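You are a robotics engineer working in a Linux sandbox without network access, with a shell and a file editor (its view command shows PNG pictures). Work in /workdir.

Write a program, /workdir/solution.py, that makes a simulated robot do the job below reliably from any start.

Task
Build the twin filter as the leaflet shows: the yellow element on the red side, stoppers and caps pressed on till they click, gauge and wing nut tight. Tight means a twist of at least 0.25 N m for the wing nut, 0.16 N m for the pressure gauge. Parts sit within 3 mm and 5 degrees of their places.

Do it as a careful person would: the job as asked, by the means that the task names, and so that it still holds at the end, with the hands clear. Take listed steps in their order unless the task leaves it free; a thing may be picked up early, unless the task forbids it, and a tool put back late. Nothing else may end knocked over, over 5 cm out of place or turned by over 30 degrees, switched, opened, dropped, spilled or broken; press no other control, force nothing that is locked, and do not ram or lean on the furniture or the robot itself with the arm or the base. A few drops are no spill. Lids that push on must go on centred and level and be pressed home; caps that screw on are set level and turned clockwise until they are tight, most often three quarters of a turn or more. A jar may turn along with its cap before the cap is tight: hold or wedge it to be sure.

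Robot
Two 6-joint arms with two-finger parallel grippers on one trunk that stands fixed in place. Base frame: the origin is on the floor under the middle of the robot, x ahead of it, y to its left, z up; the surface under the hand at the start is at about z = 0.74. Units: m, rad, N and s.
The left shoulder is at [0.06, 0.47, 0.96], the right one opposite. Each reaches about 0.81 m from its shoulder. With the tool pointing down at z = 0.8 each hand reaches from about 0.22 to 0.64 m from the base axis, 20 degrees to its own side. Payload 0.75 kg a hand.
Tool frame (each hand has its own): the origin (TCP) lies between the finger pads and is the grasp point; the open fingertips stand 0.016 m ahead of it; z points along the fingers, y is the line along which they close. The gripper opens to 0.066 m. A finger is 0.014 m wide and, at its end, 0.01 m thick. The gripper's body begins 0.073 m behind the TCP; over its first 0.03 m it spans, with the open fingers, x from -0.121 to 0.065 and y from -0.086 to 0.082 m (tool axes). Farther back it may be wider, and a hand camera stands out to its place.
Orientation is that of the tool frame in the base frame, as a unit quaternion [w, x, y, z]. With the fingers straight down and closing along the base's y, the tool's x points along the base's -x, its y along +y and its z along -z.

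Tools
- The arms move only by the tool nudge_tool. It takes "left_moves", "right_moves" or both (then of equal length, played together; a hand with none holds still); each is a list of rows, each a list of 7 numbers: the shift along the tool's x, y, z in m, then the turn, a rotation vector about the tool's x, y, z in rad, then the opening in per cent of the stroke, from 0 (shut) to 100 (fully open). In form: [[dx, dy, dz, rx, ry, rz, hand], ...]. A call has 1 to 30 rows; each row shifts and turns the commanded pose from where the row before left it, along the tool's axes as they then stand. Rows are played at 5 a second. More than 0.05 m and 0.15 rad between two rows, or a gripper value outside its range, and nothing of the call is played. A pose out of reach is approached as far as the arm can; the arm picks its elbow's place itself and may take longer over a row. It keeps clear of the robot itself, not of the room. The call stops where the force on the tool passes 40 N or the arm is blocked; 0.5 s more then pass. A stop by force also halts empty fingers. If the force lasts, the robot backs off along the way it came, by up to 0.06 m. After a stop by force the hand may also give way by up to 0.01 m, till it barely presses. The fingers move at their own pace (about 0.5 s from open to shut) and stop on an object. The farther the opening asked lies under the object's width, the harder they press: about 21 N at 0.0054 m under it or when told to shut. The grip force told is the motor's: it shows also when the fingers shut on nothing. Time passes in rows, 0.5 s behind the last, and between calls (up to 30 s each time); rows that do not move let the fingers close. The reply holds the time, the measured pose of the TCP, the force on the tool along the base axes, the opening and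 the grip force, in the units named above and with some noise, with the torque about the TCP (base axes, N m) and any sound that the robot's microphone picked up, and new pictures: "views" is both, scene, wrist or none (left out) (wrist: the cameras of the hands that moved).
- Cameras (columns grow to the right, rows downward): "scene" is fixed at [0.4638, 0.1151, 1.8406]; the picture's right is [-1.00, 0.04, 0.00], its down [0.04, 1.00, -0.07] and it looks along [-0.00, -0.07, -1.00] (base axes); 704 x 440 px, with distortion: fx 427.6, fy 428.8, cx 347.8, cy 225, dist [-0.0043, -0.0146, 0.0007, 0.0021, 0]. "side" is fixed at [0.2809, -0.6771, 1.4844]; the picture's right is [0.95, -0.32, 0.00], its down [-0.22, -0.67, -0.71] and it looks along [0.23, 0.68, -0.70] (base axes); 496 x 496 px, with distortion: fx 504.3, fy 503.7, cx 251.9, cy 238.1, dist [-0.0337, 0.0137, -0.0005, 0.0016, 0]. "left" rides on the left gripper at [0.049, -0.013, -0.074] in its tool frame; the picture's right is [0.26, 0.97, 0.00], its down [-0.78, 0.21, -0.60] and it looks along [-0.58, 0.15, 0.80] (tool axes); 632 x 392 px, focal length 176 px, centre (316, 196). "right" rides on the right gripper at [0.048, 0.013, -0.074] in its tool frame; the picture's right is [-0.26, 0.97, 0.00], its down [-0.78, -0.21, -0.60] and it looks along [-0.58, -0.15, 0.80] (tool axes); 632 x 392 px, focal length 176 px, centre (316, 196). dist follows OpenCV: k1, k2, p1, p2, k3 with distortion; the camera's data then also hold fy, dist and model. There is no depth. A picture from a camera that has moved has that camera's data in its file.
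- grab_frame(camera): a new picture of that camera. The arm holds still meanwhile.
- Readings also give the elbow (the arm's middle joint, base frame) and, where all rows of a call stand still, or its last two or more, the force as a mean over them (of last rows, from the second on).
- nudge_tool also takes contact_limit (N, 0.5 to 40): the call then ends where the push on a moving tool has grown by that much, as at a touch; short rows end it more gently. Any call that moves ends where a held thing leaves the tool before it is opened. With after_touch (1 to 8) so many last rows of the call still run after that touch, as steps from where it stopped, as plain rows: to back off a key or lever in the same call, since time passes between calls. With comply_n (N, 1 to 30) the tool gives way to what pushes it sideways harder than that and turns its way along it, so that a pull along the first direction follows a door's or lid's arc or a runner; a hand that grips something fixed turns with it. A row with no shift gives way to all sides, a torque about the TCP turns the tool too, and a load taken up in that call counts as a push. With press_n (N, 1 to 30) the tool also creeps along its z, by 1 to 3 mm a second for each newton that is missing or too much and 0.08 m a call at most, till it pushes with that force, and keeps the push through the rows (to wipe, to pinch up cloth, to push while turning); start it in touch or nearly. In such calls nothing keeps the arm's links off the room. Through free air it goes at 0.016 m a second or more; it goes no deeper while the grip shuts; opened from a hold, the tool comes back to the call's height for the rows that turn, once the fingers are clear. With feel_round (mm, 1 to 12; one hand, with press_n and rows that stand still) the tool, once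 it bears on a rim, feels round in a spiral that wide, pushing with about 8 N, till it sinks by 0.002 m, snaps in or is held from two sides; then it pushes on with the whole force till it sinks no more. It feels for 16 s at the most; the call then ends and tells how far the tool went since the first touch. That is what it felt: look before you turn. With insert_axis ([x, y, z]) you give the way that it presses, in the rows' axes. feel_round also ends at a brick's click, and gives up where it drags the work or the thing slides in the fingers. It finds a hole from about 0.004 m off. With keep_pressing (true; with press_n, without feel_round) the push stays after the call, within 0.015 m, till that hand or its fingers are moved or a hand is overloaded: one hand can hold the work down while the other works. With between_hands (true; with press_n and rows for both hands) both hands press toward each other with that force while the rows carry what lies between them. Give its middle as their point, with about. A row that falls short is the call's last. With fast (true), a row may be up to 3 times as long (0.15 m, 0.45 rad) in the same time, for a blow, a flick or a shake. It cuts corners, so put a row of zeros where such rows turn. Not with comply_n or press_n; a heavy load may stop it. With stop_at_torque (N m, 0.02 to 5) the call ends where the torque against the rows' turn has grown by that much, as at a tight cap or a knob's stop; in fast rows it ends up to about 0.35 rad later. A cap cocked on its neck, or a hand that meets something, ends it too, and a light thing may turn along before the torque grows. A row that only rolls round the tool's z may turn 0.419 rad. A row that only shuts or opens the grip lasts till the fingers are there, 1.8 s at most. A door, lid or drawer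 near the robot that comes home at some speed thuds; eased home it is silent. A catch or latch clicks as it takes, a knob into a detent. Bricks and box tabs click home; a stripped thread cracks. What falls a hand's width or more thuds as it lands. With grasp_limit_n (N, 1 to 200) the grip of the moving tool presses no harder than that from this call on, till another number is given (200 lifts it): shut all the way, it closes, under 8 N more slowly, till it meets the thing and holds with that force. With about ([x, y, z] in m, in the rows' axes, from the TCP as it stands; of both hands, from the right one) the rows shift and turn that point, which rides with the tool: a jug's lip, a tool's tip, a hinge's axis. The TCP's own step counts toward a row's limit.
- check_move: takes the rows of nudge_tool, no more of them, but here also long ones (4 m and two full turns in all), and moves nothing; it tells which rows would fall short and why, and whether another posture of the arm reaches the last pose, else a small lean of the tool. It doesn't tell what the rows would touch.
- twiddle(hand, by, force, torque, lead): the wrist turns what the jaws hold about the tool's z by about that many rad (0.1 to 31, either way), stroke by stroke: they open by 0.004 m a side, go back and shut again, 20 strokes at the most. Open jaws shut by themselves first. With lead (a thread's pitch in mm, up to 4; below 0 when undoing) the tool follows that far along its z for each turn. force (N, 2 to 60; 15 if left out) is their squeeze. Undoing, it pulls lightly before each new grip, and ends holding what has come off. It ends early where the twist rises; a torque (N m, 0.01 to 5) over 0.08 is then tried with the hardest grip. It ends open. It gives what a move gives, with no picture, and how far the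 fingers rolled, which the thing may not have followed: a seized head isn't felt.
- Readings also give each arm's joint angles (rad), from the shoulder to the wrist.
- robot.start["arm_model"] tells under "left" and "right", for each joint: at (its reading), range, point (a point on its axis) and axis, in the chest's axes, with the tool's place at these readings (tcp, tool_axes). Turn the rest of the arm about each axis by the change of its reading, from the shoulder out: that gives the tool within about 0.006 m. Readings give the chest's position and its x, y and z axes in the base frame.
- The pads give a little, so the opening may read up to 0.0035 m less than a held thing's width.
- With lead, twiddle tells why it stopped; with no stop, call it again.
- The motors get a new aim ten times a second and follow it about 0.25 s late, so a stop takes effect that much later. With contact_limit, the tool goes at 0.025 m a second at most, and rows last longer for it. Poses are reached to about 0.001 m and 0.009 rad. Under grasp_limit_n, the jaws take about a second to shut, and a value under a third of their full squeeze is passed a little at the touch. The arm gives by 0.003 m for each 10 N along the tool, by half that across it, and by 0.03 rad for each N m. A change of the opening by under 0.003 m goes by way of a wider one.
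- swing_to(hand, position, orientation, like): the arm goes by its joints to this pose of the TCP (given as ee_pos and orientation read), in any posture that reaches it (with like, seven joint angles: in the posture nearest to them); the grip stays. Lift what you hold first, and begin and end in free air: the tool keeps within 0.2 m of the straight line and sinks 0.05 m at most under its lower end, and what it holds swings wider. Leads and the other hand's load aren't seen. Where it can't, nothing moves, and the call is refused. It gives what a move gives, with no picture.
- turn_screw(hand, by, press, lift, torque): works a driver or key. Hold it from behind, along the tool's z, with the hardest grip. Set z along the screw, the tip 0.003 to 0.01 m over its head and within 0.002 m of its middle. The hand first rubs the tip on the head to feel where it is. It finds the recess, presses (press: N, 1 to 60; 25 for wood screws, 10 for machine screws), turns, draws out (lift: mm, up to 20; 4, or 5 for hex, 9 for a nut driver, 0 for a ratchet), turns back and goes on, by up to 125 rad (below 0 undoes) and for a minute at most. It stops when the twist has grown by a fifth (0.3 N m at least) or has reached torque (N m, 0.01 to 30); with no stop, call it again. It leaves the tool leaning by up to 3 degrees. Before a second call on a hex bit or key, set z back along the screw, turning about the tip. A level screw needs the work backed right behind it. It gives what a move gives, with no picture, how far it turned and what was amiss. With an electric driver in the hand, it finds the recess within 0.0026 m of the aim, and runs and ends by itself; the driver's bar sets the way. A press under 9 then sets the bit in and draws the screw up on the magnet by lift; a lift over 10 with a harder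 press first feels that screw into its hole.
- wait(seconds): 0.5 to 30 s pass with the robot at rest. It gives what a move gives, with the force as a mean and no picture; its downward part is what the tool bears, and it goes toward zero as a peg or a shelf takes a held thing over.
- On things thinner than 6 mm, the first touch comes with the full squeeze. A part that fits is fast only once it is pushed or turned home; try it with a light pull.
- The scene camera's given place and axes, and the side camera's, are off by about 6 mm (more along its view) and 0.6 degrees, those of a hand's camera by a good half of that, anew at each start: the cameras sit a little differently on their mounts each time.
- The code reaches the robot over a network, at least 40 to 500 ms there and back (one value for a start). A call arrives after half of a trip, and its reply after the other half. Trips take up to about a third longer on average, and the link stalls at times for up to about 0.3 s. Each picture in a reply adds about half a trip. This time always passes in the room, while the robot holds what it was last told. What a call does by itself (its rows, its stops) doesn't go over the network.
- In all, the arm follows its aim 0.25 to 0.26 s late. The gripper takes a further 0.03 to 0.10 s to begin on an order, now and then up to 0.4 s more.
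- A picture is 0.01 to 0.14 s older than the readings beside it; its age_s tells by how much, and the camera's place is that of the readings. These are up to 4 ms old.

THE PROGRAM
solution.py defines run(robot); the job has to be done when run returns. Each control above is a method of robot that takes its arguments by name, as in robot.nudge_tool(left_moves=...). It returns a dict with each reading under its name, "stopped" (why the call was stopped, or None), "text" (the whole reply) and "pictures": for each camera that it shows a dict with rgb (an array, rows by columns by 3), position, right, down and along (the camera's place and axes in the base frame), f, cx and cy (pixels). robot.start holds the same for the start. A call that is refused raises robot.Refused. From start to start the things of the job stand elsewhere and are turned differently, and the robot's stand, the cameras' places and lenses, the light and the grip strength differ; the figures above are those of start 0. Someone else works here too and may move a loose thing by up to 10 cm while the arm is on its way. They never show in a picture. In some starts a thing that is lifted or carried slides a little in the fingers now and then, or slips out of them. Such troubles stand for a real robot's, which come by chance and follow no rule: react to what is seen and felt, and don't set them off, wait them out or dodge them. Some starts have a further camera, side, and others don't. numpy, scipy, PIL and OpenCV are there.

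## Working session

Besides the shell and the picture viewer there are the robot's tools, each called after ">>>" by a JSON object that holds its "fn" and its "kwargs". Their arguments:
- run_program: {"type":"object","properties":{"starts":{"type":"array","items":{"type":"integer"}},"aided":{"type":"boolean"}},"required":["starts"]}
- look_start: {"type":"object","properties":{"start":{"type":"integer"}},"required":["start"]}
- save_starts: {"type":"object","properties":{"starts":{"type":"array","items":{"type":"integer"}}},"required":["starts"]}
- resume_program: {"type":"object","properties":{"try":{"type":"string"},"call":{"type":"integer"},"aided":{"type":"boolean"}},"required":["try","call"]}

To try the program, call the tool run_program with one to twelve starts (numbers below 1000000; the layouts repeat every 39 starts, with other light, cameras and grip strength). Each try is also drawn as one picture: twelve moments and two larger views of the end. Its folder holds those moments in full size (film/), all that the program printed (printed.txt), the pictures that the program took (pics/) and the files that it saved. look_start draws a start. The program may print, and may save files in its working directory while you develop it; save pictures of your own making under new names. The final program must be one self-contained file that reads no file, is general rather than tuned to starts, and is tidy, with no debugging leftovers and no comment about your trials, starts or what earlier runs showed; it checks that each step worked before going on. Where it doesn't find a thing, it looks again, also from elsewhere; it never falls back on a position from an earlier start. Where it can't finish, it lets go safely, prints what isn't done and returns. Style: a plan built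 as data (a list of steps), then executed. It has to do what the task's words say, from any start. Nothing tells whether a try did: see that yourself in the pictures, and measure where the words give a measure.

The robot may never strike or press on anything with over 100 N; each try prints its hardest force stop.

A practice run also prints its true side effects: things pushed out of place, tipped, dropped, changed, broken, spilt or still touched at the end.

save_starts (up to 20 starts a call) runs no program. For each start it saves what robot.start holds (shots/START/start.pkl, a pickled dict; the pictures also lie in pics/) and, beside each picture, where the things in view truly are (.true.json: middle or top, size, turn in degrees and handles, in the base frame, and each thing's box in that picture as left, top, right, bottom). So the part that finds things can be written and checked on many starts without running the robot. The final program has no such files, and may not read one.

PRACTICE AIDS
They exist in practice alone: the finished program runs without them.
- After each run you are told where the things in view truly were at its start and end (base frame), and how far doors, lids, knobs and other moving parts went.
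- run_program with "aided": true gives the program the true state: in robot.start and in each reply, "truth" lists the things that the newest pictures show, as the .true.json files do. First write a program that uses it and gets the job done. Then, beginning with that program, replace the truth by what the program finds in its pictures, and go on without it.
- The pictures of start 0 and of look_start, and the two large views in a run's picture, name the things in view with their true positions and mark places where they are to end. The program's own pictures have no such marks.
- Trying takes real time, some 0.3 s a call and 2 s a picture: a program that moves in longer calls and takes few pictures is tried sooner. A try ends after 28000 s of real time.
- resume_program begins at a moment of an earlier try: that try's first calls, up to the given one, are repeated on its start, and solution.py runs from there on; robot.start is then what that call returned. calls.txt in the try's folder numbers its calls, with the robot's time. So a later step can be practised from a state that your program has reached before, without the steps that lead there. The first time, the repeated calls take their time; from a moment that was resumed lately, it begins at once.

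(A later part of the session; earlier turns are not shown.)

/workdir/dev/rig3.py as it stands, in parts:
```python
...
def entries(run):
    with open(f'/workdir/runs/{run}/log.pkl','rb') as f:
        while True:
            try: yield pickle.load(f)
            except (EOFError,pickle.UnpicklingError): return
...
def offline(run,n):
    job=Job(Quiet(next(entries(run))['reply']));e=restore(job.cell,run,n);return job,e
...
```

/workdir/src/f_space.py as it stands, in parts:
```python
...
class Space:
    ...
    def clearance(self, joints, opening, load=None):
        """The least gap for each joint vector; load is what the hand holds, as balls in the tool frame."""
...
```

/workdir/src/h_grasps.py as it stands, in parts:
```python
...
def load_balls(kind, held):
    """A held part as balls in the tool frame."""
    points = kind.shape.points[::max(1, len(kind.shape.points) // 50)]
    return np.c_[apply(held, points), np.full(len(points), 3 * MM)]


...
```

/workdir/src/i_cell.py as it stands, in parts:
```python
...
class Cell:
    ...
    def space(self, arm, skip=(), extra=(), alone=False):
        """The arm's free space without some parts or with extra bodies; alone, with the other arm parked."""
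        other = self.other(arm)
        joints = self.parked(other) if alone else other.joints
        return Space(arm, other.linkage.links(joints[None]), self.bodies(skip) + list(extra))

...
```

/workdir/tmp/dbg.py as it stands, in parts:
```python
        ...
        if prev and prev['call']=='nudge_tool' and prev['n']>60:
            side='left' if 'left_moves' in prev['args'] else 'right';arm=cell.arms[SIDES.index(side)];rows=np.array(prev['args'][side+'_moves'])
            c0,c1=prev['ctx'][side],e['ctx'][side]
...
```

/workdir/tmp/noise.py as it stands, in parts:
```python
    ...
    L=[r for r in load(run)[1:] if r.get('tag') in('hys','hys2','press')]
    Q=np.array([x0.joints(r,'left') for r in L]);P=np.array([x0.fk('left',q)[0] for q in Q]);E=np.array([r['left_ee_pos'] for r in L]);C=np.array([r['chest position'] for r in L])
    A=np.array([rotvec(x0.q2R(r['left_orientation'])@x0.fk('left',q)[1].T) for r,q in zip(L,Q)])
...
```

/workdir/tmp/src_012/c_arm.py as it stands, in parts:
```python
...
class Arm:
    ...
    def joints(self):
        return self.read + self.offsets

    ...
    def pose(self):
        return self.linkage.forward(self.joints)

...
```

```bash
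cd /workdir; cat src/d_fitting.py; cat dev/rig3.py; cat dev/stub.py
```

```text
from c_arm import *  #dev


# ---------------------------------------------------------------- pictures and edge fitting

def to_tones(rgb):
    """Brightness and two colour differences, scaled so that like steps count alike."""
    red, green, blue = np.moveaxis(np.sqrt(np.asarray(rgb, np.float32) + 12) * 16, -1, 0)
    return np.stack([(red + green + blue) / 3, (red - green) * 0.8, (red + green - 2 * blue) * 0.4], -1)


class Picture:
    """One camera picture, made a plain pinhole view, with its edge maps.

    screens are the bodies (shape and pose) that may hide what is looked for.
    """

    BINS = 8

    def __init__(self, data):
        self.rgb = np.ascontiguousarray(data["rgb"])
        self.focal = np.array([data["f"], data.get("fy", data["f"])], float)
        self.centre = np.array([data["cx"], data["cy"]], float) - 0.5
        if "dist" in data:
            matrix = np.array([[self.focal[0], 0, self.centre[0]], [0, self.focal[1], self.centre[1]], [0, 0, 1]])
            self.rgb = cv2.undistort(self.rgb, matrix, np.array(data["dist"], float))
        axes = np.array([data["right"], data["down"], data["along"]], float).T
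        self.pose = frame(data["position"], Rotation.from_matrix(axes).as_matrix())
        self.height, self.width = self.rgb.shape[:2]
        self.tones = cv2.GaussianBlur(to_tones(self.rgb), (0, 0), 0.6)
        self.maps, self.screens = {}, []

    def among(self, bodies, shape, pose):
        """The same picture, screened also by those of the bodies that may hide some of this one."""
        view, eye = copy(self), self.pose[:3, 3]
        way, view.screens = apply(pose, shape.middle) - eye, list(self.screens)
        for other, other_pose in bodies:
            towards = apply(other_pose, other.middle) - eye
            sines = np.clip([shape.reach / norm(way), other.reach / norm(towards)], 0, 1)
            itself = other is shape and norm(way - towards) < 0.6 * shape.reach
            if not itself and math.acos(min(1.0, unit(way) @ unit(towards))) < np.arcsin(sines).sum():
                view.screens.append((other, other_pose))
        return view

    def pixels(self, local):
        """Pixels of points given in the camera's own frame."""
        return local[..., :2] / local[..., 2:].clip(5 * MM) * self.focal + self.centre

    def project(self, points):
        return self.pixels(apply(inverse(self.pose), points))

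    def rays(self, pixels):
        flat = (np.asarray(pixels, float) - self.centre) / self.focal
        return np.concatenate([flat, np.ones(flat.shape[:-1] + (1,))], -1) @ self.pose[:3, :3].T

    def on_level(self, pixels, z):
        rays = self.rays(pixels)
        return self.pose[:3, 3] + rays * (z - self.pose[2, 3]) / rays[..., 2:].clip(None, -1e-3)

    def in_sight(self, points):
        """Which of the points lie in the picture and behind no screen."""
        local = apply(inverse(self.pose), points)
        pixels = self.pixels(local)
        seen = (local[:, 2] > 0.015) & ((pixels > 3) & (pixels < (self.width - 4, self.height - 4))).all(1)
        for shape, pose in self.screens:
            if seen.any():
                back = inverse(pose)
                seen[seen] = ~shape.hides(apply(back, points[seen]), apply(back, self.pose[:3, 3]), 1.0 * MM)
        return seen

    def sample(self, maps, pixels, layers):
        """The maps' values at the pixels, each from its own layer."""
        column = (pixels[..., 0] + 0.5).astype(int).clip(0, self.width - 1)
        row = (pixels[..., 1] + 0.5).astype(int).clip(0, self.height - 1)
        return maps[layers, row, column].astype(np.float32)

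    def direction(self, normals):
        return np.round(np.arctan2(normals[:, 1], normals[:, 0]) / math.pi * self.BINS).astype(int) % self.BINS

    def edges(self):
        """For each pixel, how clear an edge it is and the angle of that edge's normal."""
        if "edges" not in self.maps:
            gx, gy = (cv2.Sobel(self.tones, cv2.CV_32F, *order, scale=1 / 8) for order in ((1, 0), (0, 1)))
            xx, yy, xy = (gx * gx).sum(2), (gy * gy).sum(2), (gx * gy).sum(2)
            power = np.hypot(xx - yy, 2 * xy)
            self.maps["edges"] = power / (power + 0.7 * cv2.blur(power, (7, 7)) + 9), np.arctan2(2 * xy, xx - yy) / 2
        return self.maps["edges"]

    def edge_map(self, slack):
        """For each edge direction, how well an edge within slack pixels agrees with it."""
        if slack not in self.maps:
            strength, angle = self.edges()
            kernel, layers = cv2.getStructuringElement(cv2.MORPH_ELLIPSE, (2 * slack + 1,) * 2), []
            for index in range(self.BINS):
                agreement = np.cos(2 * (angle - index * math.pi / self.BINS)).clip(0)
                wide = cv2.GaussianBlur(cv2.dilate(strength * agreement * agreement ** 2, kernel), (0, 0), 0.6 * slack)
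                layers.append(wide - 0.5 * cv2.blur(wide, (25, 25)))
            self.maps[slack] = np.array(layers, np.float16)
        return self.maps[slack]

    def edge_peaks(self, pixels, normals, span):
        """Offsets and weights of the edges that cross each normal within span pixels."""
        steps = np.arange(-span - 1, span + 1.01, 0.5)
        line = pixels[:, None] + steps[:, None] * normals[:, None]
        across = normals[:, None, ::-1] * (1, -1)
        profile = sum(cv2.remap(self.tones, (line + side * across).astype(np.float32), None, cv2.INTER_LINEAR,
                                borderMode=cv2.BORDER_REPLICATE) for side in (-1, 0, 1)) / 3
        slope = np.linalg.norm(profile[:, 2:] - profile[:, :-2], axis=2)
        before, here, after = slope[:, :-2], slope[:, 1:-1], slope[:, 2:]
        bend = (2 * here - before - after).clip(1e-6)
        offsets = steps[2:-2] + 0.25 * ((after - before) / bend).clip(-1, 1)
        weights = here ** 2 / (here ** 2 + 25 + 0.1 * slope.max(1, keepdims=True) ** 2)
        weights = weights * ((here > before) & (here >= after))
        best = np.argsort(-weights, axis=1)[:, :4]
        return np.take_along_axis(offsets, best, 1), np.take_along_axis(weights, best, 1)


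@dataclass
class Fit:
    """A fitted pose, its covariance, the share of edge points found and how many were in view."""
    pose: np.ndarray
    cov: np.ndarray
    score: float
    count: int
    surprise: float = 0.0

    def merit(self):
        return (self.score - 0.3) * math.sqrt(self.count) - 0.03 * self.surprise


def visible_edges(picture, shape, pose):
    """The shape's edge points (turned, about its origin) in sight, with their pixels and normals."""
    eye = apply(inverse(pose), picture.pose[:3, 3])
    points, tangents = shape.edges(eye)
    keep = np.flatnonzero(~shape.hides(points, eye))
    keep = keep[picture.in_sight(apply(pose, points[keep]))]
    pixels, ahead = picture.project(apply(pose, points[keep] + np.array([0, MM])[:, None, None] * tangents[keep]))
    normals = (ahead - pixels)[:, ::-1] * (1, -1) / np.linalg.norm(ahead - pixels, axis=1, keepdims=True).clip(1e-9)
    return points[keep] @ pose[:3, :3].T, pixels, normals


def pixel_rates(picture, pose, arms):
    """How the pixels of points at arms from the pose's origin move with a twist: (n, 2, 6)."""
    axes = picture.pose[:3, :3]
    local = (arms + pose[:3, 3] - picture.pose[:3, 3]) @ axes
    depth = local[:, 2, None, None]
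    shift = (axes.T[:2] - (local[:, :2, None] / depth) * axes.T[2]) / depth * picture.focal[:, None]
    return np.concatenate([shift, np.cross(arms[:, None], shift)], 2)


def refine(pictures, shape, pose, prior, cov, blurs=(2.5, 1.5, 0.9, 0.6)):
    """Pulls the shape's edges onto the pictures' edges, held by a prior pose with covariance."""
    stiffness = np.linalg.inv(cov)
    firmness, score, count = stiffness, 0.0, 0
    for blur in blurs:
        rows, offsets, weights = [], [], []
        for picture in pictures:
            arms, pixels, normals = visible_edges(picture, shape, pose)
            if len(arms):
                rows.append(np.einsum("ni,nij->nj", normals, pixel_rates(picture, pose, arms)))
                peaks = picture.edge_peaks(pixels, normals, math.ceil(2 * blur + 1))
                offsets.append(peaks[0])
                weights.append(peaks[1])
        if sum(map(len, rows)) < 8:
            return Fit(pose, cov, 0.0, 0)
        rows, offsets, weights = np.vstack(rows), np.vstack(offsets), np.vstack(weights)
        count, twist, pull = len(rows), np.zeros(6), offset(pose, prior)
        trust = min(1.0, math.sqrt(60 / count)) / max(blur, 0.8) ** 2
        for _ in range(4):
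            match = weights * np.exp(-0.5 * ((offsets - (rows @ twist)[:, None]) / blur) ** 2)
            share = match / (match.sum(1, keepdims=True) + 0.2)
            firmness = stiffness + trust * (rows.T * share.sum(1)) @ rows
            twist = np.linalg.solve(firmness, trust * rows.T @ (share * offsets).sum(1) + stiffness @ pull)
        score = float((weights * np.exp(-0.5 * (offsets - (rows @ twist)[:, None]) ** 2 / 0.8)).max(1).mean())
        pose = nudged(pose, twist)
    error = offset(prior, pose)
    return Fit(pose, np.linalg.inv(firmness), score, count, float(error @ stiffness @ error))


def edge_probes(pictures, shape, pose, most):
    """Up to most of the shape's edge points in sight, by picture: (picture, points, edge directions)."""
    seen = [(picture, *visible_edges(picture, shape, pose)) for picture in pictures]
    share, probes = min(1.0, most / max(1, sum(len(entry[1]) for entry in seen))), []
    for picture, arms, _, normals in seen:
        chosen = np.linspace(0, len(arms) - 1, round(share * len(arms))).astype(int)
        if len(chosen):
            probes.append((picture, arms[chosen], picture.direction(normals[chosen])))
    return probes


def rate_twists(probes, pose, twists, slack):
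    """How well the probes meet edges after each twist of the pose, and their pixels then."""
    turnings = Rotation.from_rotvec(twists[:, 3:]).as_matrix().transpose(0, 2, 1)
    values, pixels = [], []
    for picture, arms, bins in probes:
        axes, origins = picture.pose[:3, :3], pose[:3, 3] + twists[:, :3] - picture.pose[:3, 3]
        pixels.append(picture.pixels(arms @ (turnings @ axes) + (origins @ axes)[:, None]))
        values.append(picture.sample(picture.edge_map(slack), pixels[-1], bins))
    return np.hstack(values).mean(1), np.hstack(pixels)


def likely_poses(pictures, shape, prior, cov, keep, tries):
    """Tries many poses around the prior against the edge maps; gives the best that differ."""
    probes = edge_probes(pictures, shape, prior, 160)
    if sum(len(arms) for _, arms, _ in probes) < 8:
        return [prior]
    rng, root = np.random.default_rng(0), np.linalg.cholesky(cov)

    def rate(draws, slack):
        scores, pixels = rate_twists(probes, prior, draws @ root.T, slack)
        return scores - 0.003 * (draws ** 2).sum(1), pixels

    rates = np.vstack([pixel_rates(picture, prior, arms) for picture, arms, _ in probes]) @ root
    gains, ways = np.linalg.eigh(np.einsum("nij,nik->jk", rates, rates) / len(rates))
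    draws = np.vstack([np.zeros(6), rng.normal(size=(tries, 6))])
    for slack, jitter in ((3, 2.5), (3, 1.5), (1, 0.8)):
        best = draws[np.argsort(-rate(draws, slack)[0])[:min(40, tries // 20)]]
        steps = np.minimum(0.5, jitter / np.sqrt(gains.clip(1e-9))) / 1.5
        draws = np.vstack([best, np.repeat(best, 12, 0) + (rng.normal(size=(len(best) * 12, 6)) * steps) @ ways.T])
    scores, pixels = rate(draws, 1)
    found = []
    for index in np.argsort(-scores)[:200]:
        if all(np.abs(pixels[index] - pixels[other]).mean() > 1.5 for other in found):
            found.append(index)
            if len(found) == keep:
                break
    return [nudged(prior, root @ draws[index]) for index in found]


def locate(pictures, shape, prior, cov, keep=3, tries=1500):
    """The best fit of the shape near the prior pose."""
    starts = likely_poses(pictures, shape, prior, cov, keep, tries)
    return max((refine(pictures, shape, start, prior, cov) for start in starts), key=Fit.merit)


def track(pictures, shape, pose, close, wide):
    """The fit close to the pose, or one from the wider prior where that is clearly better."""
    near, far = locate(pictures, shape, pose, close, 2, 500), locate(pictures, shape, pose, wide)
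    return (far, True) if far.score > near.score + 0.08 else (near, False)


def scan(picture, shape, area, yaws=(-math.pi, math.pi), keep=6):
    """Finds a large upright thing on the table anywhere in the area (x0, x1, y0, y1)."""
    spots = np.mgrid[area[0]:area[1]:0.012, area[2]:area[3]:0.012, TABLE:TABLE + 1].reshape(3, -1).T
    edges, axes, best = picture.edge_map(3), picture.pose[:3, :3], []
    local = ((spots - picture.pose[:3, 3]) @ axes).astype(np.float32)
    for yaw in np.arange(*yaws, 0.012 / shape.reach):
        arms, _, normals = visible_edges(picture, shape, frame(spots.mean(0), rot_z(yaw)))
        chosen = np.linspace(0, len(arms) - 1, min(len(arms), 90)).astype(int)
        pixels = picture.pixels(local[:, None] + (arms[chosen] @ axes).astype(np.float32))
        scores = picture.sample(edges, pixels, picture.direction(normals[chosen])).mean(1)
        best += [(scores[index], frame(spots[index], rot_z(yaw))) for index in np.argsort(-scores)[:2]]
    poses = []
    for _, pose in sorted(best, key=lambda entry: -entry[0]):
        apart = [offset(pose, other) for other in poses]
        if len(poses) < keep and all(norm(twist[:3]) + shape.reach * norm(twist[3:]) > 0.03 for twist in apart):
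            poses.append(pose)
    fits = [locate([picture], shape, pose, spread((8, 8, 10), (0.6, 0.6, 3)), keep=2, tries=500) for pose in poses]
    return max(fits, key=Fit.merit)
"""development rig for the whole job: logging proxy, truth comparison, resume"""
import sys; sys.path[:0]=['/workdir/dev','/workdir/src']
import os
os.environ.setdefault('OPENBLAS_NUM_THREADS','1')
import builtins,pickle,time,traceback
import numpy as np
builtins.tw=lambda x:np.r_[x[:3]*1e3,x[3:]*180/np.pi].round(1)
import l_job
from l_job import *
np.set_printoptions(precision=1,suppress=True,linewidth=200)
ALL=KINDS+(EDGEWISE_YOKE,)
K={k.name:k for k in KINDS}
def truth_pose(t): return frame([t['centre'][0],t['centre'][1],t['foot_top_z'][0]],rot_z(t['yaw']*DEG))
def unpack(p): return {**p,'rgb':cv2.imdecode(p['png'],1)[:,:,::-1].copy()}
def entries(run):
    with open(f'/workdir/runs/{run}/log.pkl','rb') as f:
        while True:
            try: yield pickle.load(f)
            except (EOFError,pickle.UnpicklingError): return
def snapshot(cell):
    ix=lambda p:next((i for i,q in enumerate(cell.parts) if q is p),None)
    return dict(base=cell.base,parts=[(ALL.index(p.kind),p.pose,p.cov,p.step and PLAN.index(p.step),p.on_base,p.done,p.doubted) for p in cell.parts],
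      **{a.side:dict(read=a.read,off=a.offsets,mount=a.mount,root=a.linkage.root,cmd=a.command,sense=a.sense,op=a.opening,jaws=a.jaws,held=a.held,grasp=a.grasp,part=a.part and ix(a.part),play=(a.play.terms.copy(),a.play.cov.astype(np.float32))) for a in cell.arms})
def statics(cell):
    c=cell.calibration
    return dict(fix=[((LEAFLET,*BOARDS).index(s),T) for s,T in cell.fixtures],scene=cell.scene,table=cell.table,cal=(c.first,c.values,c.cov,[(cell.arms.index(v[0]),*v[1:]) for v in c.views]))
def restore(cell,run,n):
    """the cell as it was when call n of that run had returned; gives that entry"""
    for e in entries(run):
        if e['n']==n: break
    x=e['ctx'];S=pickle.load(open(f'/workdir/runs/{run}/state.pkl','rb'))
    cell.fixtures=[((LEAFLET,*BOARDS)[i],T) for i,T in S['fix']];cell.base=x['base'];cell.scene=S['scene'];cell.table=S['table']
    c=cell.calibration=Calibration(cell.arms,S['cal'][0]);c.values,c.cov=S['cal'][1:3];c.views=[(cell.arms[v[0]],*v[1:]) for v in S['cal'][3]]
    cell.parts=[Part(ALL[k],P,cov,None if s is None else PLAN[s],*r) for k,P,cov,s,*r in x['parts']]
    for a in cell.arms:
        d=x[a.side];a.offsets,a.mount,a.linkage,a.command,a.sense,a.jaws,a.held,a.grasp=d['off'],d['mount'],Linkage(d['root']),d['cmd'],d['sense'],d['jaws'],d['held'],d['grasp']
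        a.part=None if d['part'] is None else cell.parts[d['part']];a.play.terms,a.play.cov=d['play'][0],d['play'][1].astype(float)
        a.read,a.opening=d['read'],d['op']
        if a.side+'_opening' in e['reply']: a.take(e['reply'])
    return e
class Quiet:
    """stands in for the robot offline"""
    def __init__(s,start): s.start=start
    def __getattr__(s,k): return print if k=='say' else (lambda *a,**k:None)
def offline(run,n):
    job=Job(Quiet(next(entries(run))['reply']));e=restore(job.cell,run,n);return job,e
def picture_of(cell,e):
    (c,p),=e['reply']['pictures'].items();pic=Picture(unpack(p))
    if c in SIDES:
        a=cell.arms[SIDES.index(c)];a.take(e['reply']);pic.pose=a.pose@a.mount;pic.screens=[(finger_shape(round(a.opening*500)),a.pose)]
    else: pic.pose=cell.scene
    return pic
class Proxy:
    def __init__(s,robot,first=0):
        s._r=robot;s.start=robot.start;s.Refused=robot.Refused;s.n=first;s.f=open('log.pkl','wb');s.t=open('log.txt','w');s.cell=None;s.label='';s.now=robot.start.get('t',0)
        s.truth=[];s.tb=None;s._truth(robot.start);s._dump('start',{},robot.start);s.cpu=time.process_time()
    def _truth(s,r):
        if r.get('truth'):
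            s.truth=r['truth'];s.tb=next((t for t in s.truth if t['name']=='filter base'),s.tb)
    def _dump(s,name,k,r):
        r=dict(r)
        if 'pictures' in r: r['pictures']={c:{**{a:b for a,b in p.items() if a!='rgb'},'png':cv2.imencode('.png',np.ascontiguousarray(p['rgb'][:,:,::-1]))[1]} for c,p in r['pictures'].items()}
        pickle.dump(dict(n=s.n,call=name,args=k,reply=r,tag=s.label,ctx=snapshot(s.cell) if s.cell else {}),s.f);s.f.flush()
    troubles=0;most=14
    def say(s,*a):
        print(f'[{s.n} {s.now:.0f}s]',*a,file=s.t,flush=True)
        s.troubles+=str(a[0]).startswith('TROUBLE')
        if s.troubles==s.most: s.troubles+=1;raise RuntimeError('too many troubles')
    def job(s,job): s.cell=job.cell
    def tag(s,name): s.label=name
    def near_truth(s,part):
        """the true part of that name nearest to this one: miss in mm (cell frame), tilt"""
        if not s.truth: return ''
        shift=s.cell.base[:3,3]-truth_pose(s.tb)[:3,3];c=apply(part.pose,UP*part.kind.height*MM/2)
        d=[((np.array(t['centre'])+shift-c)*1e3,t) for t in s.truth if t['name']==part.kind.name]
        if not d: return 'true: not in view'
        m,t=min(d,key=lambda x:norm(x[0]));return f"true-est {m.round(0)} tilt {t['tilt']:.0f}"+(' WRONG' if norm(m)>10 else '')
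    def found(s,merit,part,take,least):
        if take or merit>0.6 and least<.6: s.say('  found' if take else '  skip',part.kind.name,'%.2f'%merit,(part.middle*1e3).round(),'tilt %.0f'%(tilt(part.pose)/DEG),s.near_truth(part))
    def gone(s,part,fit):
        if fit.score<.4 and fit.count>.3*len(part.kind.shape.points): s.say('  weak',part.kind.name,'%.2f %d/%d'%(fit.score,fit.count,len(part.kind.shape.points)),part.step and 'fitted',s.near_truth(part))
    def stock(s):
        s.label='';s.say('STOCK missing',[k.name for k in s.cell.missing()]);s.surveyed()
    def surveyed(s): pickle.dump(statics(s.cell),open('state.pkl','wb'))
    def move(s,step,m): s.say('MOVE',step.name,'|',m.arm and m.arm.side,m.part and m.part.kind.name,'cost %.1f'%m.cost,'' if m.place is None else ('to',(m.place[:2,3]*1e3).round()),'cpu %.0f'%(time.process_time()-s.cpu))
    def on_base(s,kind,place):
        if not s.truth: return ''
        B=truth_pose(s.tb);c=[(apply(inverse(B),t['centre'])*1e3-np.array(place)-(0,0,kind.height/2),t) for t in s.truth if t['name']==kind.name]
        if not c: return 'not in view'
        d,t=min(c,key=lambda x:norm(x[0]));return f"true {d.round(1)} tilt {t['tilt']:.0f}"
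    def done(s,step): s.say('DONE',step.name,s.on_base(step.kind,step.place),s.tb and (s.tb['centre'][:2],s.tb['yaw']))
    def __getattr__(s,name):
        fn=getattr(s._r,name)
        def call(**k):
            r=fn(**k);s.n+=1;s.now=r.get('t',s.now);s._truth(r);s._dump(name,k,r)
            ex=[l for l in r['text'].split('\n') if not l.startswith(('left_','right_','chest','t:','stops so far','truth')) and 'joints allow' not in l and name!='grab_frame']
            if ex: s.say('TEXT',[e[:200] for e in ex])
            return r
        return call
def hand_log(hand,seat,what):
    a=hand.arm;now=a.pose@a.held;r=hand.cell.robot;extra=''
    if what=='hover':
        st=[st for st in PLAN if st.kind is a.part.kind];st=min(st,key=lambda st:norm((hand.cell.base@st.seat-seat)[:3,3]));extra=r.on_base(st.kind,st.place)
    hand.say('   ',what,((inverse(seat)@now)[:3,3]*1e3).round(1),'tilt %.1f'%(norm(turn_between(now[:3,2],seat[:3,2]))/DEG),'F',np.round(a.reply[a.side+'_contact_force']),'op %.1f'%(a.opening*1e3),extra)
Hand.log=hand_log
def serial(fn):
    import fcntl,ctypes,gc
    def call(*a,**k):
        with open('/tmp/rig3.lock%d'%(os.getpid()%2),'w') as f:
            try: return fn(*a,**k)
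            finally: gc.collect();ctypes.CDLL(None).malloc_trim(0)
    return call
def main(robot,resume=None):
    Cell.sort_out=serial(Cell.sort_out)
    P=Proxy(robot,resume[1] if resume else 0)
    if resume:
        def survey(cell): restore(cell,*resume)
        Cell.survey=survey
    try: l_job.run(P)
    except BaseException:
        P.say('CRASH',traceback.format_exc());raise
    import resource;P.say('END cpu %.0f rss %.0f'%(time.process_time()-P.cpu,resource.getrusage(0).ru_maxrss/1e3))
import sys; sys.path[:0]=['/workdir/dev','/workdir/src']
import rig3
def run(robot): rig3.main(robot)
```

```bash
cd /workdir; cat dev/lg.sh; for s in 27 24 12 35 18 2; do echo "== $s"; grep -E "TROUBLE|STUCK|END" runs/013_start$s/log.txt | cut -c1-140 | awk '{ if ($3=="STUCK") n++; else print } END {print "stuck", n}'; done
```

```text
lg () 
{ 
    awk -v a=$2 -v b=$3 '{n=substr($1,2)+0} n>=a&&n<=b' runs/$1/log.txt | sed 's/^\[\([0-9]*\) [0-9]*s\] */\1 /; s/  */ /g; s/F \[[^]]*\] //' | cut -c1-110
}
== 27
[293 578s] TROUBLE the left arm was stopped: stopped in row 5 (left hand): the force on the tool passed its limit at 40 N (the readings are 
[295 581s] TROUBLE back the left arm was stopped: stopped in row 9 (left hand): the arm was blocked; the commanded pose is now the measured 
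[576 1041s] TROUBLE the white filter element is not where it was
[727 1301s] TROUBLE the green stopper cannot be fitted as it is held
[985 1691s] TROUBLE the left arm was stopped: stopped in row 1 (left hand): the held thing left the tool; the commanded pose is now the meas
[1367 2377s] END cpu 150 rss 389
stuck 7
== 24
[236 558s] TROUBLE the blue yoke seems to have moved
[368 835s] TROUBLE the right arm finds no free way
[474 1026s] TROUBLE the seal ring does not sit in its place
[553 1196s] TROUBLE the right arm was stopped: stopped in row 9 (right hand): the held thing left the tool; the commanded pose is now the me
[810 1714s] TROUBLE the right arm was stopped: stopped in row 7 (right hand): the held thing left the tool; the commanded pose is now the me
[953 2019s] TROUBLE the yoke had to be pushed over
[982 2102s] TROUBLE the yoke had to be pushed over
[1013 2203s] TROUBLE the yoke had to be pushed over
[1042 2289s] TROUBLE the yoke had to be pushed over
[1074 2398s] TROUBLE the yoke had to be pushed over
[1395 3083s] END cpu 179 rss 407
stuck 2
== 12
[711 1257s] TROUBLE the jaws did not close on the green stopper
[780 1412s] TROUBLE the left arm was stopped: stopped in row 7 (left hand): the held thing left the tool; the commanded pose is now the meas
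[812 1506s] TROUBLE the left arm was stopped: stopped in row 7 (left hand): the held thing left the tool; the commanded pose is now the meas
[1375 2523s] END cpu 147 rss 402
stuck 1
== 35
[667 1276s] TROUBLE the green stopper is not where it was
[790 1520s] TROUBLE the base is not where it was
[1429 2670s] END cpu 127 rss 404
stuck 4
== 18
[391 754s] TROUBLE the blue port cap lies the other way up
[395 767s] TROUBLE the blue port cap lies the other way up
[1177 2155s] END cpu 109 rss 403
stuck 3
== 2
[1090 2113s] END cpu 115 rss 403
stuck 1
```

```bash
cd /workdir; cat dev/desc.py dev/crops.py dev/scr.py; cat dev/pics.py | head -50
```

```text
"""descents through a mouth: python dev/desc.py keyword first_aim runs..."""
import sys,re,glob
key,first=sys.argv[1:3]
for run in sys.argv[3:]:
  for f in sorted(glob.glob(f'/workdir/runs/{run}*/log.txt')):
    on=False;cur=None;lean=''
    def flush(x):
        global cur
        if cur: print(f.split('/')[-2][1:].replace('_start','/'),lean,cur,x)
        cur=None
    for l in open(f):
        if 'MOVE' in l: flush('');on=key in l.split('|')[1] and "'to'" not in l;side=l.split('|')[1].split()[0][0]
        if not on: continue
        if m:=re.search(r'grasp \d+ lean (\S+)',l): lean=side+m[1]
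        if m:=re.search(r' to (\S+) \[(.*?)\]',l):
            v=[float(x) for x in m[2].split()]
            if m[1]==first: flush('');cur=l.split()[0][1:]+':'
            if cur: cur+=' (%.1f,%.1f)%.1f'%tuple(v) if len(cur)<48 else ' %.1f'%v[2]
        elif 'STUCK' in l: flush('STUCK')
        elif 'hover' in l or 'DONE' in l: flush('')
import sys; sys.path[:0]=['/workdir/dev','/workdir/src']
from pics import *
def around(run,lo,hi,pt,half=.1,most=4,over=False):
    """crops round a point in the pictures of these calls"""
    E=[e for e in entries(run) if lo<=e['n']<=hi and e['reply'].get('pictures')];job,_=offline(run,E[-1]['n']);cell=job.cell;T=[]
    for e in E:
        pic=picture_of(cell,e);p=np.array(pt)
        if not pic.in_sight(p[None])[0]: continue
        u=pic.project(p);d=apply(inverse(pic.pose),p)[2];r=half*pic.focal[0]/d;k=150/r
        M=np.array([[k,0,150-k*u[0]],[0,k,150-k*u[1]]]);im=cv2.warpAffine(pic.rgb[:,:,::-1].copy(),M,(300,300),flags=cv2.INTER_CUBIC)
        if over:
            for q in cell.parts:
                for v in visible_edges(cell.views([pic],q.kind.shape,q.pose)[0],q.kind.shape,q.pose)[1]: cv2.circle(im,tuple(np.round(M@np.r_[v,1]).astype(int)),1,(255,0,255),-1)
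        cv2.putText(im,f"{run[4:]} {e['n']}",(5,18),0,.5,(0,255,255),1);T.append((d/pic.focal[0],im))
    T=[t for _,t in sorted(T,key=lambda t:t[0])[:most]]
    return T+[np.zeros((300,300,3),np.uint8)]*(most-len(T))
if __name__=='__main__':
    sheet(around('013_start9',35,58,(.544,-.31,.75))+around('013_start37',35,60,(.59,-.27,.75))+around('013_start37',62,82,(.59,-.27,.75),over=True),4)
"""condensed screwing log"""
import sys,re
run,key=sys.argv[1:3];on=False;cur='';out=[]
for l in open(f'/workdir/runs/{run}/log.txt'):
    if 'MOVE' in l or 'DONE' in l: on=key in l
    if key=='nut' and 'DONE lay the yoke' in l: on=True
    if not on or l[0]!="[": continue
    n=l.split()[0][1:]
    if ' next ' in l: out.append(cur);cur=n+' '+' '.join(l.split()[3:]).replace('run','r').replace('lean','l').replace('turned','T')
    elif m:=re.search(r'turn (\d+) tq (\S+)',l): cur+=' %d'%round(float(m[2])*100)
    elif m:=re.search(r' part (\S+) \[(.*)\] h (\S+)',l): cur+=f' |s{m[1]} yaw{m[2].split()[-1]} h{m[3]}'
    elif m:=re.search(r' base (\S+) \d+ \[(.*)\]',l):
        v=m[2].split()
        if 'T' in cur: cur+=f' b({v[0]},{v[1]},{v[5]})'
    elif m:=re.search(r'gripped (\S+)',l): cur+=f' g{m[1]}:'
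    elif 'TROUBLE' in l or 'TEXT' in l: cur+=' !!'+l.split(' ',3)[3][:60].strip()
out.append(cur);print('\n'.join(out[slice(*map(int,sys.argv[3:5]))] if sys.argv[3:] else out))
"""python dev/pics.py run n1 n2 ... : wrist/scene pictures nearest to these calls, with the known parts drawn in"""
from rig3 import *
def draw(im,pic,shape,pose,col,k):
    for u in visible_edges(pic,shape,pose)[1]: cv2.circle(im,tuple(np.round((u+.5)*k-.5).astype(int)),1,col,-1)
def tile(run,n,k=1.5,over=True,crop=None):
    for e in entries(run):
        if e['n']>=n and e['reply'].get('pictures') and e['n']>0: break
    job,_=offline(run,e['n']);cell=job.cell;pic=picture_of(cell,e);im=cv2.resize(pic.rgb[:,:,::-1],None,fx=k,fy=k,interpolation=cv2.INTER_CUBIC)
    if over:
        for p in cell.parts:
            held=[a for a in cell.arms if a.part is p];P=held[0].pose@held[0].held if held else p.pose
            draw(im,cell.views([pic],p.kind.shape,P)[0],p.kind.shape,P,(0,0,255) if held else (255,0,255),k)
    if crop: x,y,w,h=[int(v*k) for v in crop];im=im[y:y+h,x:x+w].copy()
    cv2.putText(im,f"{run} {e['n']}",(5,18),0,.6,(0,255,255),2);return im
def sheet(tiles,cols=2):
    H,W=max(t.shape[0] for t in tiles),max(t.shape[1] for t in tiles);tiles=[np.pad(t,((0,H-t.shape[0]),(0,W-t.shape[1]),(0,0))) for t in tiles]
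    while len(tiles)%cols: tiles.append(tiles[0]*0)
    cv2.imwrite('/workdir/tmp/c.png',np.vstack([np.hstack(tiles[i:i+cols]) for i in range(0,len(tiles),cols)]))
if __name__=='__main__':
    T=[];run=None;over=True;k=1.25;crop=None
    for a in sys.argv[1:]:
        if a=='plain': over=False
        elif a=='zoom': k,crop=2.6,(200,100,240,200)
        elif 'start' in a: run=a
        else: T.append(tile(run,int(a),k,over,crop))
    sheet(T,3 if crop else 2);print('ok')
```

```bash
cd /workdir; source dev/lg.sh; lg 013_start27 268 300; echo; lg 013_start27 700 735; echo; lg 013_start27 975 990
```

```text
268 gripped 38.4 force 23.6
269 turn 10 tq 0.86 [ 2.3 -1.3 -1.1] tilt 1.5 op 38.6 
270 turn 12 tq 0.71 [ 2.6 -1. -1.3] tilt 1.5 op 38.5 
273 DONE screw in the pressure gauge true [-0.3 -0. 0.2] tilt 0 ([0.378, 0.031], -88.0)
275 MOVE press the red cap on the red port | left blue yoke cost 10.1 ('to', array([552., 556.])) cpu 45
275 grasp 1 lean 30 az 1 cost 9.0
278 sight 0.75 141 sur 6 False [ 0.6 -0.5 1.6 1.1 -1.1 0.1]
278 grasp 1 lean 30 az 1 cost 9.3
280 sight 0.66 178 sur 6 False [ 0.3 -0. -1.1 -0.7 0.8 -0. ]
280 grasp 1 lean 30 az 1 cost 9.1
288 at grasp 3 [ 0.6 1.7 -0.3 0.6 0.2 0.2]
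290 gripped 26.9 force 24.4
292 held 0.59 134 False [ 0.5 -0.9 -0.4 -0.1 -0.9 0.3] op 26.5
293 TEXT ['stopped in row 5 (left hand): the force on the tool passed its limit at 40 N (the readings are from
293 TROUBLE the left arm was stopped: stopped in row 5 (left hand): the force on the tool passed its limit at 
295 TEXT ['stopped in row 9 (left hand): the arm was blocked; the commanded pose is now the measured one']
295 TROUBLE back the left arm was stopped: stopped in row 9 (left hand): the arm was blocked; the commanded po
300 to 5 [-1.7 -1. 4.7] tilt 0.5 op 26.5 

701 held 0.71 106 False [ 0.4 -0.1 3.8 -0.4 -0.1 0. ] op 14.9
701 base 0.74 368 [-0.6 -0.3 0.4 -0. -0. 0.1]
701 onto 0.75 92 [-0.1 0.3 -0.5 -0.2 -0.3 -0. ]
701 hover [-0.8 0.1 15.5] tilt 0.5 op 14.9 true [-0.7 0.2 14.5] tilt 1
703 held 0.72 106 False [ 0.4 -0.2 3.9 -0.3 -0.1 0. ] op 14.9
703 base 0.74 360 [-0.3 0.7 -0.3 0. -0. -0.1]
703 onto 0.73 93 [ 0. 0.1 -0.4 -0. -0. 0. ]
703 hover [-0.5 0.7 12.8] tilt 0.2 op 14.9 true [-0.7 1.2 12.5] tilt 1
705 held 0.71 106 False [ 0.4 -0.2 3.8 -0.3 -0.2 0. ] op 14.9
705 base 0.75 346 [-0.1 -0.5 -0.3 -0. 0. 0. ]
705 onto 0.75 93 [-0.1 0.2 -0.5 -0.1 -0.2 -0. ]
705 hover [ 0.2 0.5 13.1] tilt 0.2 op 14.9 true [ 0.3 1.2 12.5] tilt 1
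706 to 10 [-1. -0.1 8. ] tilt 0.2 op 14.9 
707 to 7 [-1.2 -1.4 5.5] tilt 0.4 op 14.9 
708 to 4 [-0.1 -0.5 5.5] tilt 0.0 op 14.9 
709 TEXT ['heard: snap']
709 to 1 [0.9 0.9 1.6] tilt 0.2 op 14.9 
710 to -3 [1.3 1.2 1.6] tilt 0.3 op 14.9 
711 F 6 [-0.9 -0.5 1. ] tilt 0.3 op 14.9 
714 DONE press a stopper into the yellow element true [0.3 0.2 0.5] tilt 0 ([0.377, 0.029], -89.0)
716 MOVE press a stopper into the white element | left green stopper cost 1.0 cpu 104
716 grasp 0 lean -10 az 10 cost 1.0
718 sight 0.68 154 sur 1 False [ 0.1 -0.3 0.3 0.7 0. -0. ]
718 upended 0.70 150 merits 4.7 4.8
718 grasp 0 lean -10 az 11 cost 1.2
720 sight 0.69 146 sur 1 False [ 0.6 0.5 0.2 0.1 -0.7 0. ]
720 upended 0.67 140 merits 4.6 4.1
720 grasp 0 lean -10 az 11 cost 1.1
723 at grasp 0 [-0.5 -0.7 0.7 -0.2 0.1 -0.2]
725 gripped 14.7 force 24.0
727 held 0.71 103 SLID [ 3.5 -0.1 -1. -0. 9.2 0. ] op 14.7
727 TROUBLE the green stopper cannot be fitted as it is held
732 to 5 [-0.4 2.9 4.1] tilt 0.5 op 14.7 
733 to 2 [-1. 0.8 2.7] tilt 0.1 op 14.7 
734 to -1 [-1.1 -0.2 0.3] tilt 0.1 op 14.7 
735 to -4 [-0.2 -0.7 0.5] tilt 0.2 op 14.7 

975 sight 0.79 180 sur 2 False [-0.1 0.5 0.5 0.2 -0.3 0.2]
975 grasp 0 lean 10 az 0 cost 0.9
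981 at grasp 0 [ 1.5 -0.5 -0.5 0.2 -0.1 -0. ]
983 gripped 26.0 force 23.7
985 TEXT ['stopped in row 1 (left hand): the held thing left the tool; the commanded pose is now the measured 
985 TROUBLE the left arm was stopped: stopped in row 1 (left hand): the held thing left the tool; the commande
990 scene base 0.79 [-0.9 0.2 -0. -0. 0. 0.2]
```

```bash
cd /workdir; python dev/desc.py ring 16 013 | cut -c1-130
```

```text
13/12 l0 530: (0.4,1.4)18.2 (0.7,1.2)15.3 (0.8,1.3)13.9 (0.2,1.8)11.7 5.6 4.1 2.7 
13/12 l-10 583: (0.3,-0.5)15.9 (0.9,1.2)14.8 (-0.3,0.2)8.8 (0.6,0.3)8.9 6.5 3.2 1.6 
13/16 l10 415: (1.4,0.3)16.3 (2.0,1.1)14.9 (2.4,1.5)13.6 (1.6,2.4)12.7 STUCK
13/16 l10 425: (0.4,1.8)17.8 (-0.1,0.8)13.8 (1.5,0.0)12.3 (1.5,0.1)9.7 4.4 1.8 1.2 
13/16 r20 497: (1.5,0.1)16.2 (0.6,0.3)14.4 (-0.0,1.1)13.6 (0.4,0.6)11.4 10.3 STUCK
13/16 r20 516: (-0.2,-0.9)16.2 (-1.1,-0.3)13.9 (-0.9,0.5)13.7 11.7 7.8 7.8 STUCK
13/16 r20 526: (-0.0,-0.2)15.4 (-0.8,-0.8)13.4 (-0.8,-0.4)13.0 10.2 8.4 8.0 STUCK
13/16 r20 540: (1.1,0.3)17.6 (-1.2,1.0)17.7 (-1.4,0.8)15.2 14.5 STUCK
13/16 r20 558: (-3.0,-1.8)18.7 (-3.6,-1.6)16.4 (-4.1,-2.1)12.7 11.1 7.9 8.1 STUCK
13/16 r20 578: (0.2,-1.1)15.4 (-0.2,0.3)15.3 (-0.6,0.5)13.0 8.6 3.6 1.2 0.7 
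13/18 l-10 463: (0.2,0.1)17.7 (0.9,0.9)16.2 (-0.4,0.5)11.3 (-0.7,0.6)9.7 6.1 4.0 4.1 
13/18 l50 517: (0.6,1.1)17.4 (0.2,1.0)15.1 (1.4,0.1)14.2 (2.1,0.4)14.2 STUCK
13/18 l50 525: (-0.1,0.3)15.6 (1.2,0.0)15.0 (2.1,-0.1)15.4 13.4 STUCK
13/18 l50 535: (0.8,0.7)18.5 (-0.9,0.7)11.9 (0.8,1.7)10.5 (-0.5,1.6)6.3 5.2 2.4 2.6 
13/2 l10 384: (-0.3,0.2)16.3 (0.4,-0.5)12.9 (0.5,-0.4)10.5 7.6 3.7 1.3 1.1 
13/2 r30 429: (-0.1,-0.9)15.7 (0.4,0.3)12.3 (-0.7,0.5)11.7 7.2 4.8 1.2 -0.4 
13/24 r10 411: (0.9,-0.7)17.3 (-0.1,-1.3)14.7 (0.1,-1.0)13.9 7.8 4.4 2.2 0.5 
13/24 l40 464: (-0.6,0.5)16.5 (0.6,1.4)12.0 (0.2,0.2)10.3 (0.6,0.2)8.7 6.3 6.3 4.9 
13/24 r0 526: (0.8,-1.5)16.2 (0.6,0.1)14.3 (0.6,-0.8)13.5 9.2 8.8 7.3 STUCK
13/24 r0 546: (-0.7,-0.2)16.3 (0.2,-0.3)14.8 (0.9,-0.2)11.8 10.9 10.7 STUCK
13/24 r-20 604: (0.6,0.1)16.2 (-0.3,-0.2)13.1 (0.1,-0.3)9.3 7.3 3.7 3.9 3.9 
13/27 l0 466: (0.1,0.9)18.3 (-0.4,0.4)14.7 (-0.2,0.6)13.2 8.5 5.0 2.2 2.2 
13/27 l20 523: (-0.8,0.4)17.1 (0.0,0.6)14.1 (0.0,0.2)8.9 (0.6,0.4)9.5 9.5 2.6 2.2 
13/29 l10 426: (-0.4,-0.8)15.7 (0.1,-0.2)14.6 (-0.4,-0.3)11.6 7.5 4.7 1.9 1.5 
13/29 l10 475: (-0.0,-0.5)16.9 (1.2,-0.1)14.0 (0.6,0.5)11.7 10.5 9.9 STUCK
13/29 l20 558: (0.3,-0.5)15.5 (0.1,-0.0)13.5 (0.2,-0.1)11.1 6.1 2.7 2.2 2.4 
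13/35 l10 418: (2.1,0.9)17.7 (2.1,0.9)16.1 (1.9,1.5)15.1 (2.2,1.8)14.1 STUCK
13/35 l10 428: (-0.2,-0.7)17.1 (-0.6,-1.0)12.5 (0.7,0.0)11.3 7.9 6.5 1.1 1.2 
13/35 r10 510: (0.4,0.4)16.9 (-0.5,1.2)15.0 (-1.0,0.3)13.9 10.1 9.0 8.0 STUCK
13/35 r10 520: (0.4,-2.7)16.2 (0.2,0.3)15.1 (-0.4,-0.8)11.1 8.7 6.3 4.2 3.3 
```

```bash
cd /workdir; cat > tmp/e1.py <<'E'
import sys; sys.path[:0]=['/workdir/dev','/workdir/src']
from rig3 import *
run='013_start27'
for e in entries(run):
    if 290<=e['n']<=299:
        x=e['ctx']['left'];r=e['reply']
        print(e['n'],e['call'],len(e['args'].get('left_moves',[])),np.round(r['left_ee_pos'],3).tolist(),np.round(r['left_joint angles'],2).tolist(),r['left_contact_force'],r['left_elbow'])
        if r['stopped']: print(r['text'][:700].replace('\n',' | '))
job,e=offline(run,293);c=job.cell;a=c.arms[0]
print('pose',a.pose.round(3).tolist())
for p in c.parts: print(p.kind.name,(p.middle*1e3).round())
print([ (T[:3,3]*1e3).round() for s,T in c.fixtures])
print('clear',c.space(a).clearance(a.joints[None],a.opening,load_balls(a.part.kind,a.held)))
E
python tmp/e1.py 2>&1 | cut -c1-420; cd dev; python pics.py 013_start27 273 292 296 301
```

```text
290 nudge_tool 2 [0.54, 0.018, 0.764] [0.83, 1.04, 0.0, 0.97, -0.43, 0.64, 0.31] [-8.9, 9.2, 6.9] [0.2545, 0.2562, 1.0621]
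291 nudge_tool 6 [0.537, 0.023, 0.77] [0.83, 1.03, 0.0, 0.97, -0.41, 0.69, 0.28] [2.2, -2.6, -9.0] [0.257, 0.2598, 1.0637]
292 nudge_tool 1 [0.537, 0.023, 0.77] [0.83, 1.03, 0.0, 0.97, -0.41, 0.69, 0.28] [3.3, -3.1, -7.6] [0.257, 0.2598, 1.0637]
293 nudge_tool 29 [0.545, 0.006, 0.773] [0.82, 1.02, 0.0, 1.0, -0.39, 0.54, 0.29] [-7.2, 8.2, -2.1] [0.2549, 0.2593, 1.0647]
t: 577.6 | left_ee_pos: [0.5446, 0.0059, 0.7729] | left_orientation: [0.312, 0.373, 0.873, -0.026] | left_contact_force: [-7.2, 8.2, -2.1] | left_ft_torque: [-0.14, -0.04, -0.07] | left_opening: 0.0265 | left_grasp_force: 24.0 | left_joint angles: [0.822, 1.023, 0.0, 1.004, -0.387, 0.539, 0.288] | left_elbow: [0.2549, 0.2593, 1.0647] | right_ee_pos: [0.2115, -0.5764, 1.1215] | right_orientation: [0.045, 0.282, 0.958,
294 nudge_tool 2 [0.543, 0.009, 0.772] [0.82, 1.02, 0.0, 1.0, -0.39, 0.55, 0.29] [-5.6, 5.9, -2.6] [0.2549, 0.2593, 1.0647]
295 nudge_tool 9 [0.54, 0.014, 0.782] [0.83, 1.0, 0.0, 0.99, -0.36, 0.63, 0.24] [-3.8, 4.5, -2.3] [0.2493, 0.2623, 1.0721]
t: 580.9 | left_ee_pos: [0.5402, 0.0135, 0.7824] | left_orientation: [0.29, 0.38, 0.878, -0.008] | left_contact_force: [-3.8, 4.5, -2.3] | left_mean force: [12.83, -13.24, -19.79] | left_ft_torque: [-0.13, -0.16, -0.08] | left_opening: 0.0265 | left_grasp_force: 24.2 | left_joint angles: [0.826, 1.002, 0.0, 0.988, -0.361, 0.628, 0.244] | left_elbow: [0.2493, 0.2623, 1.0721] | right_ee_pos: [0.2115, -0.5765, 1.1215] |
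296 nudge_tool 2 [0.54, 0.014, 0.782] [0.83, 1.0, 0.0, 0.99, -0.36, 0.63, 0.24] [-4.3, 4.8, -2.1] [0.2493, 0.2623, 1.0721]
297 nudge_tool 9 [0.545, 0.006, 0.843] [0.83, 0.91, 0.0, 0.98, -0.33, 0.69, 0.2] [1.1, -0.9, -7.7] [0.2435, 0.2719, 1.0982]
298 nudge_tool 29 [0.573, 0.511, 0.774] [-0.24, 0.71, 0.0, 1.56, 0.62, 0.76, -1.63] [2.7, -0.5, -1.5] [0.2944, 0.5235, 1.1472]
299 nudge_tool 3 [0.572, 0.508, 0.767] [-0.23, 0.74, 0.0, 1.55, 0.62, 0.76, -1.64] [-10.0, -2.2, -0.5] [0.2975, 0.5256, 1.1426]
pose [[-0.578, 0.643, 0.503, 0.547], [0.6, 0.752, -0.273, 0.018], [-0.554, 0.144, -0.82, 0.772], [0.0, 0.0, 0.0, 1.0]]
blue port cap [226. -56. 748.]
red port cap [605.  17. 749.]
blue yoke [544.  28. 746.]
seal ring [439. 397. 743.]
tube lid [ 479. -304.  755.]
yellow filter element [583. 303. 778.]
seal ring [341. 288. 756.]
tube lid [ 688. -215.  755.]
white filter element [326. 195. 777.]
green stopper [360. 413. 762.]
pressure gauge [343.  32. 791.]
green stopper [445. 262. 754.]
wing nut [243.  30. 753.]
polished tube [575. 146. 797.]
polished tube [580. 230. 798.]
[array([652.,  87., 740.]), array([314., 335., 740.]), array([ 326., -210.,  740.])]
clear [-0.]
ok
```

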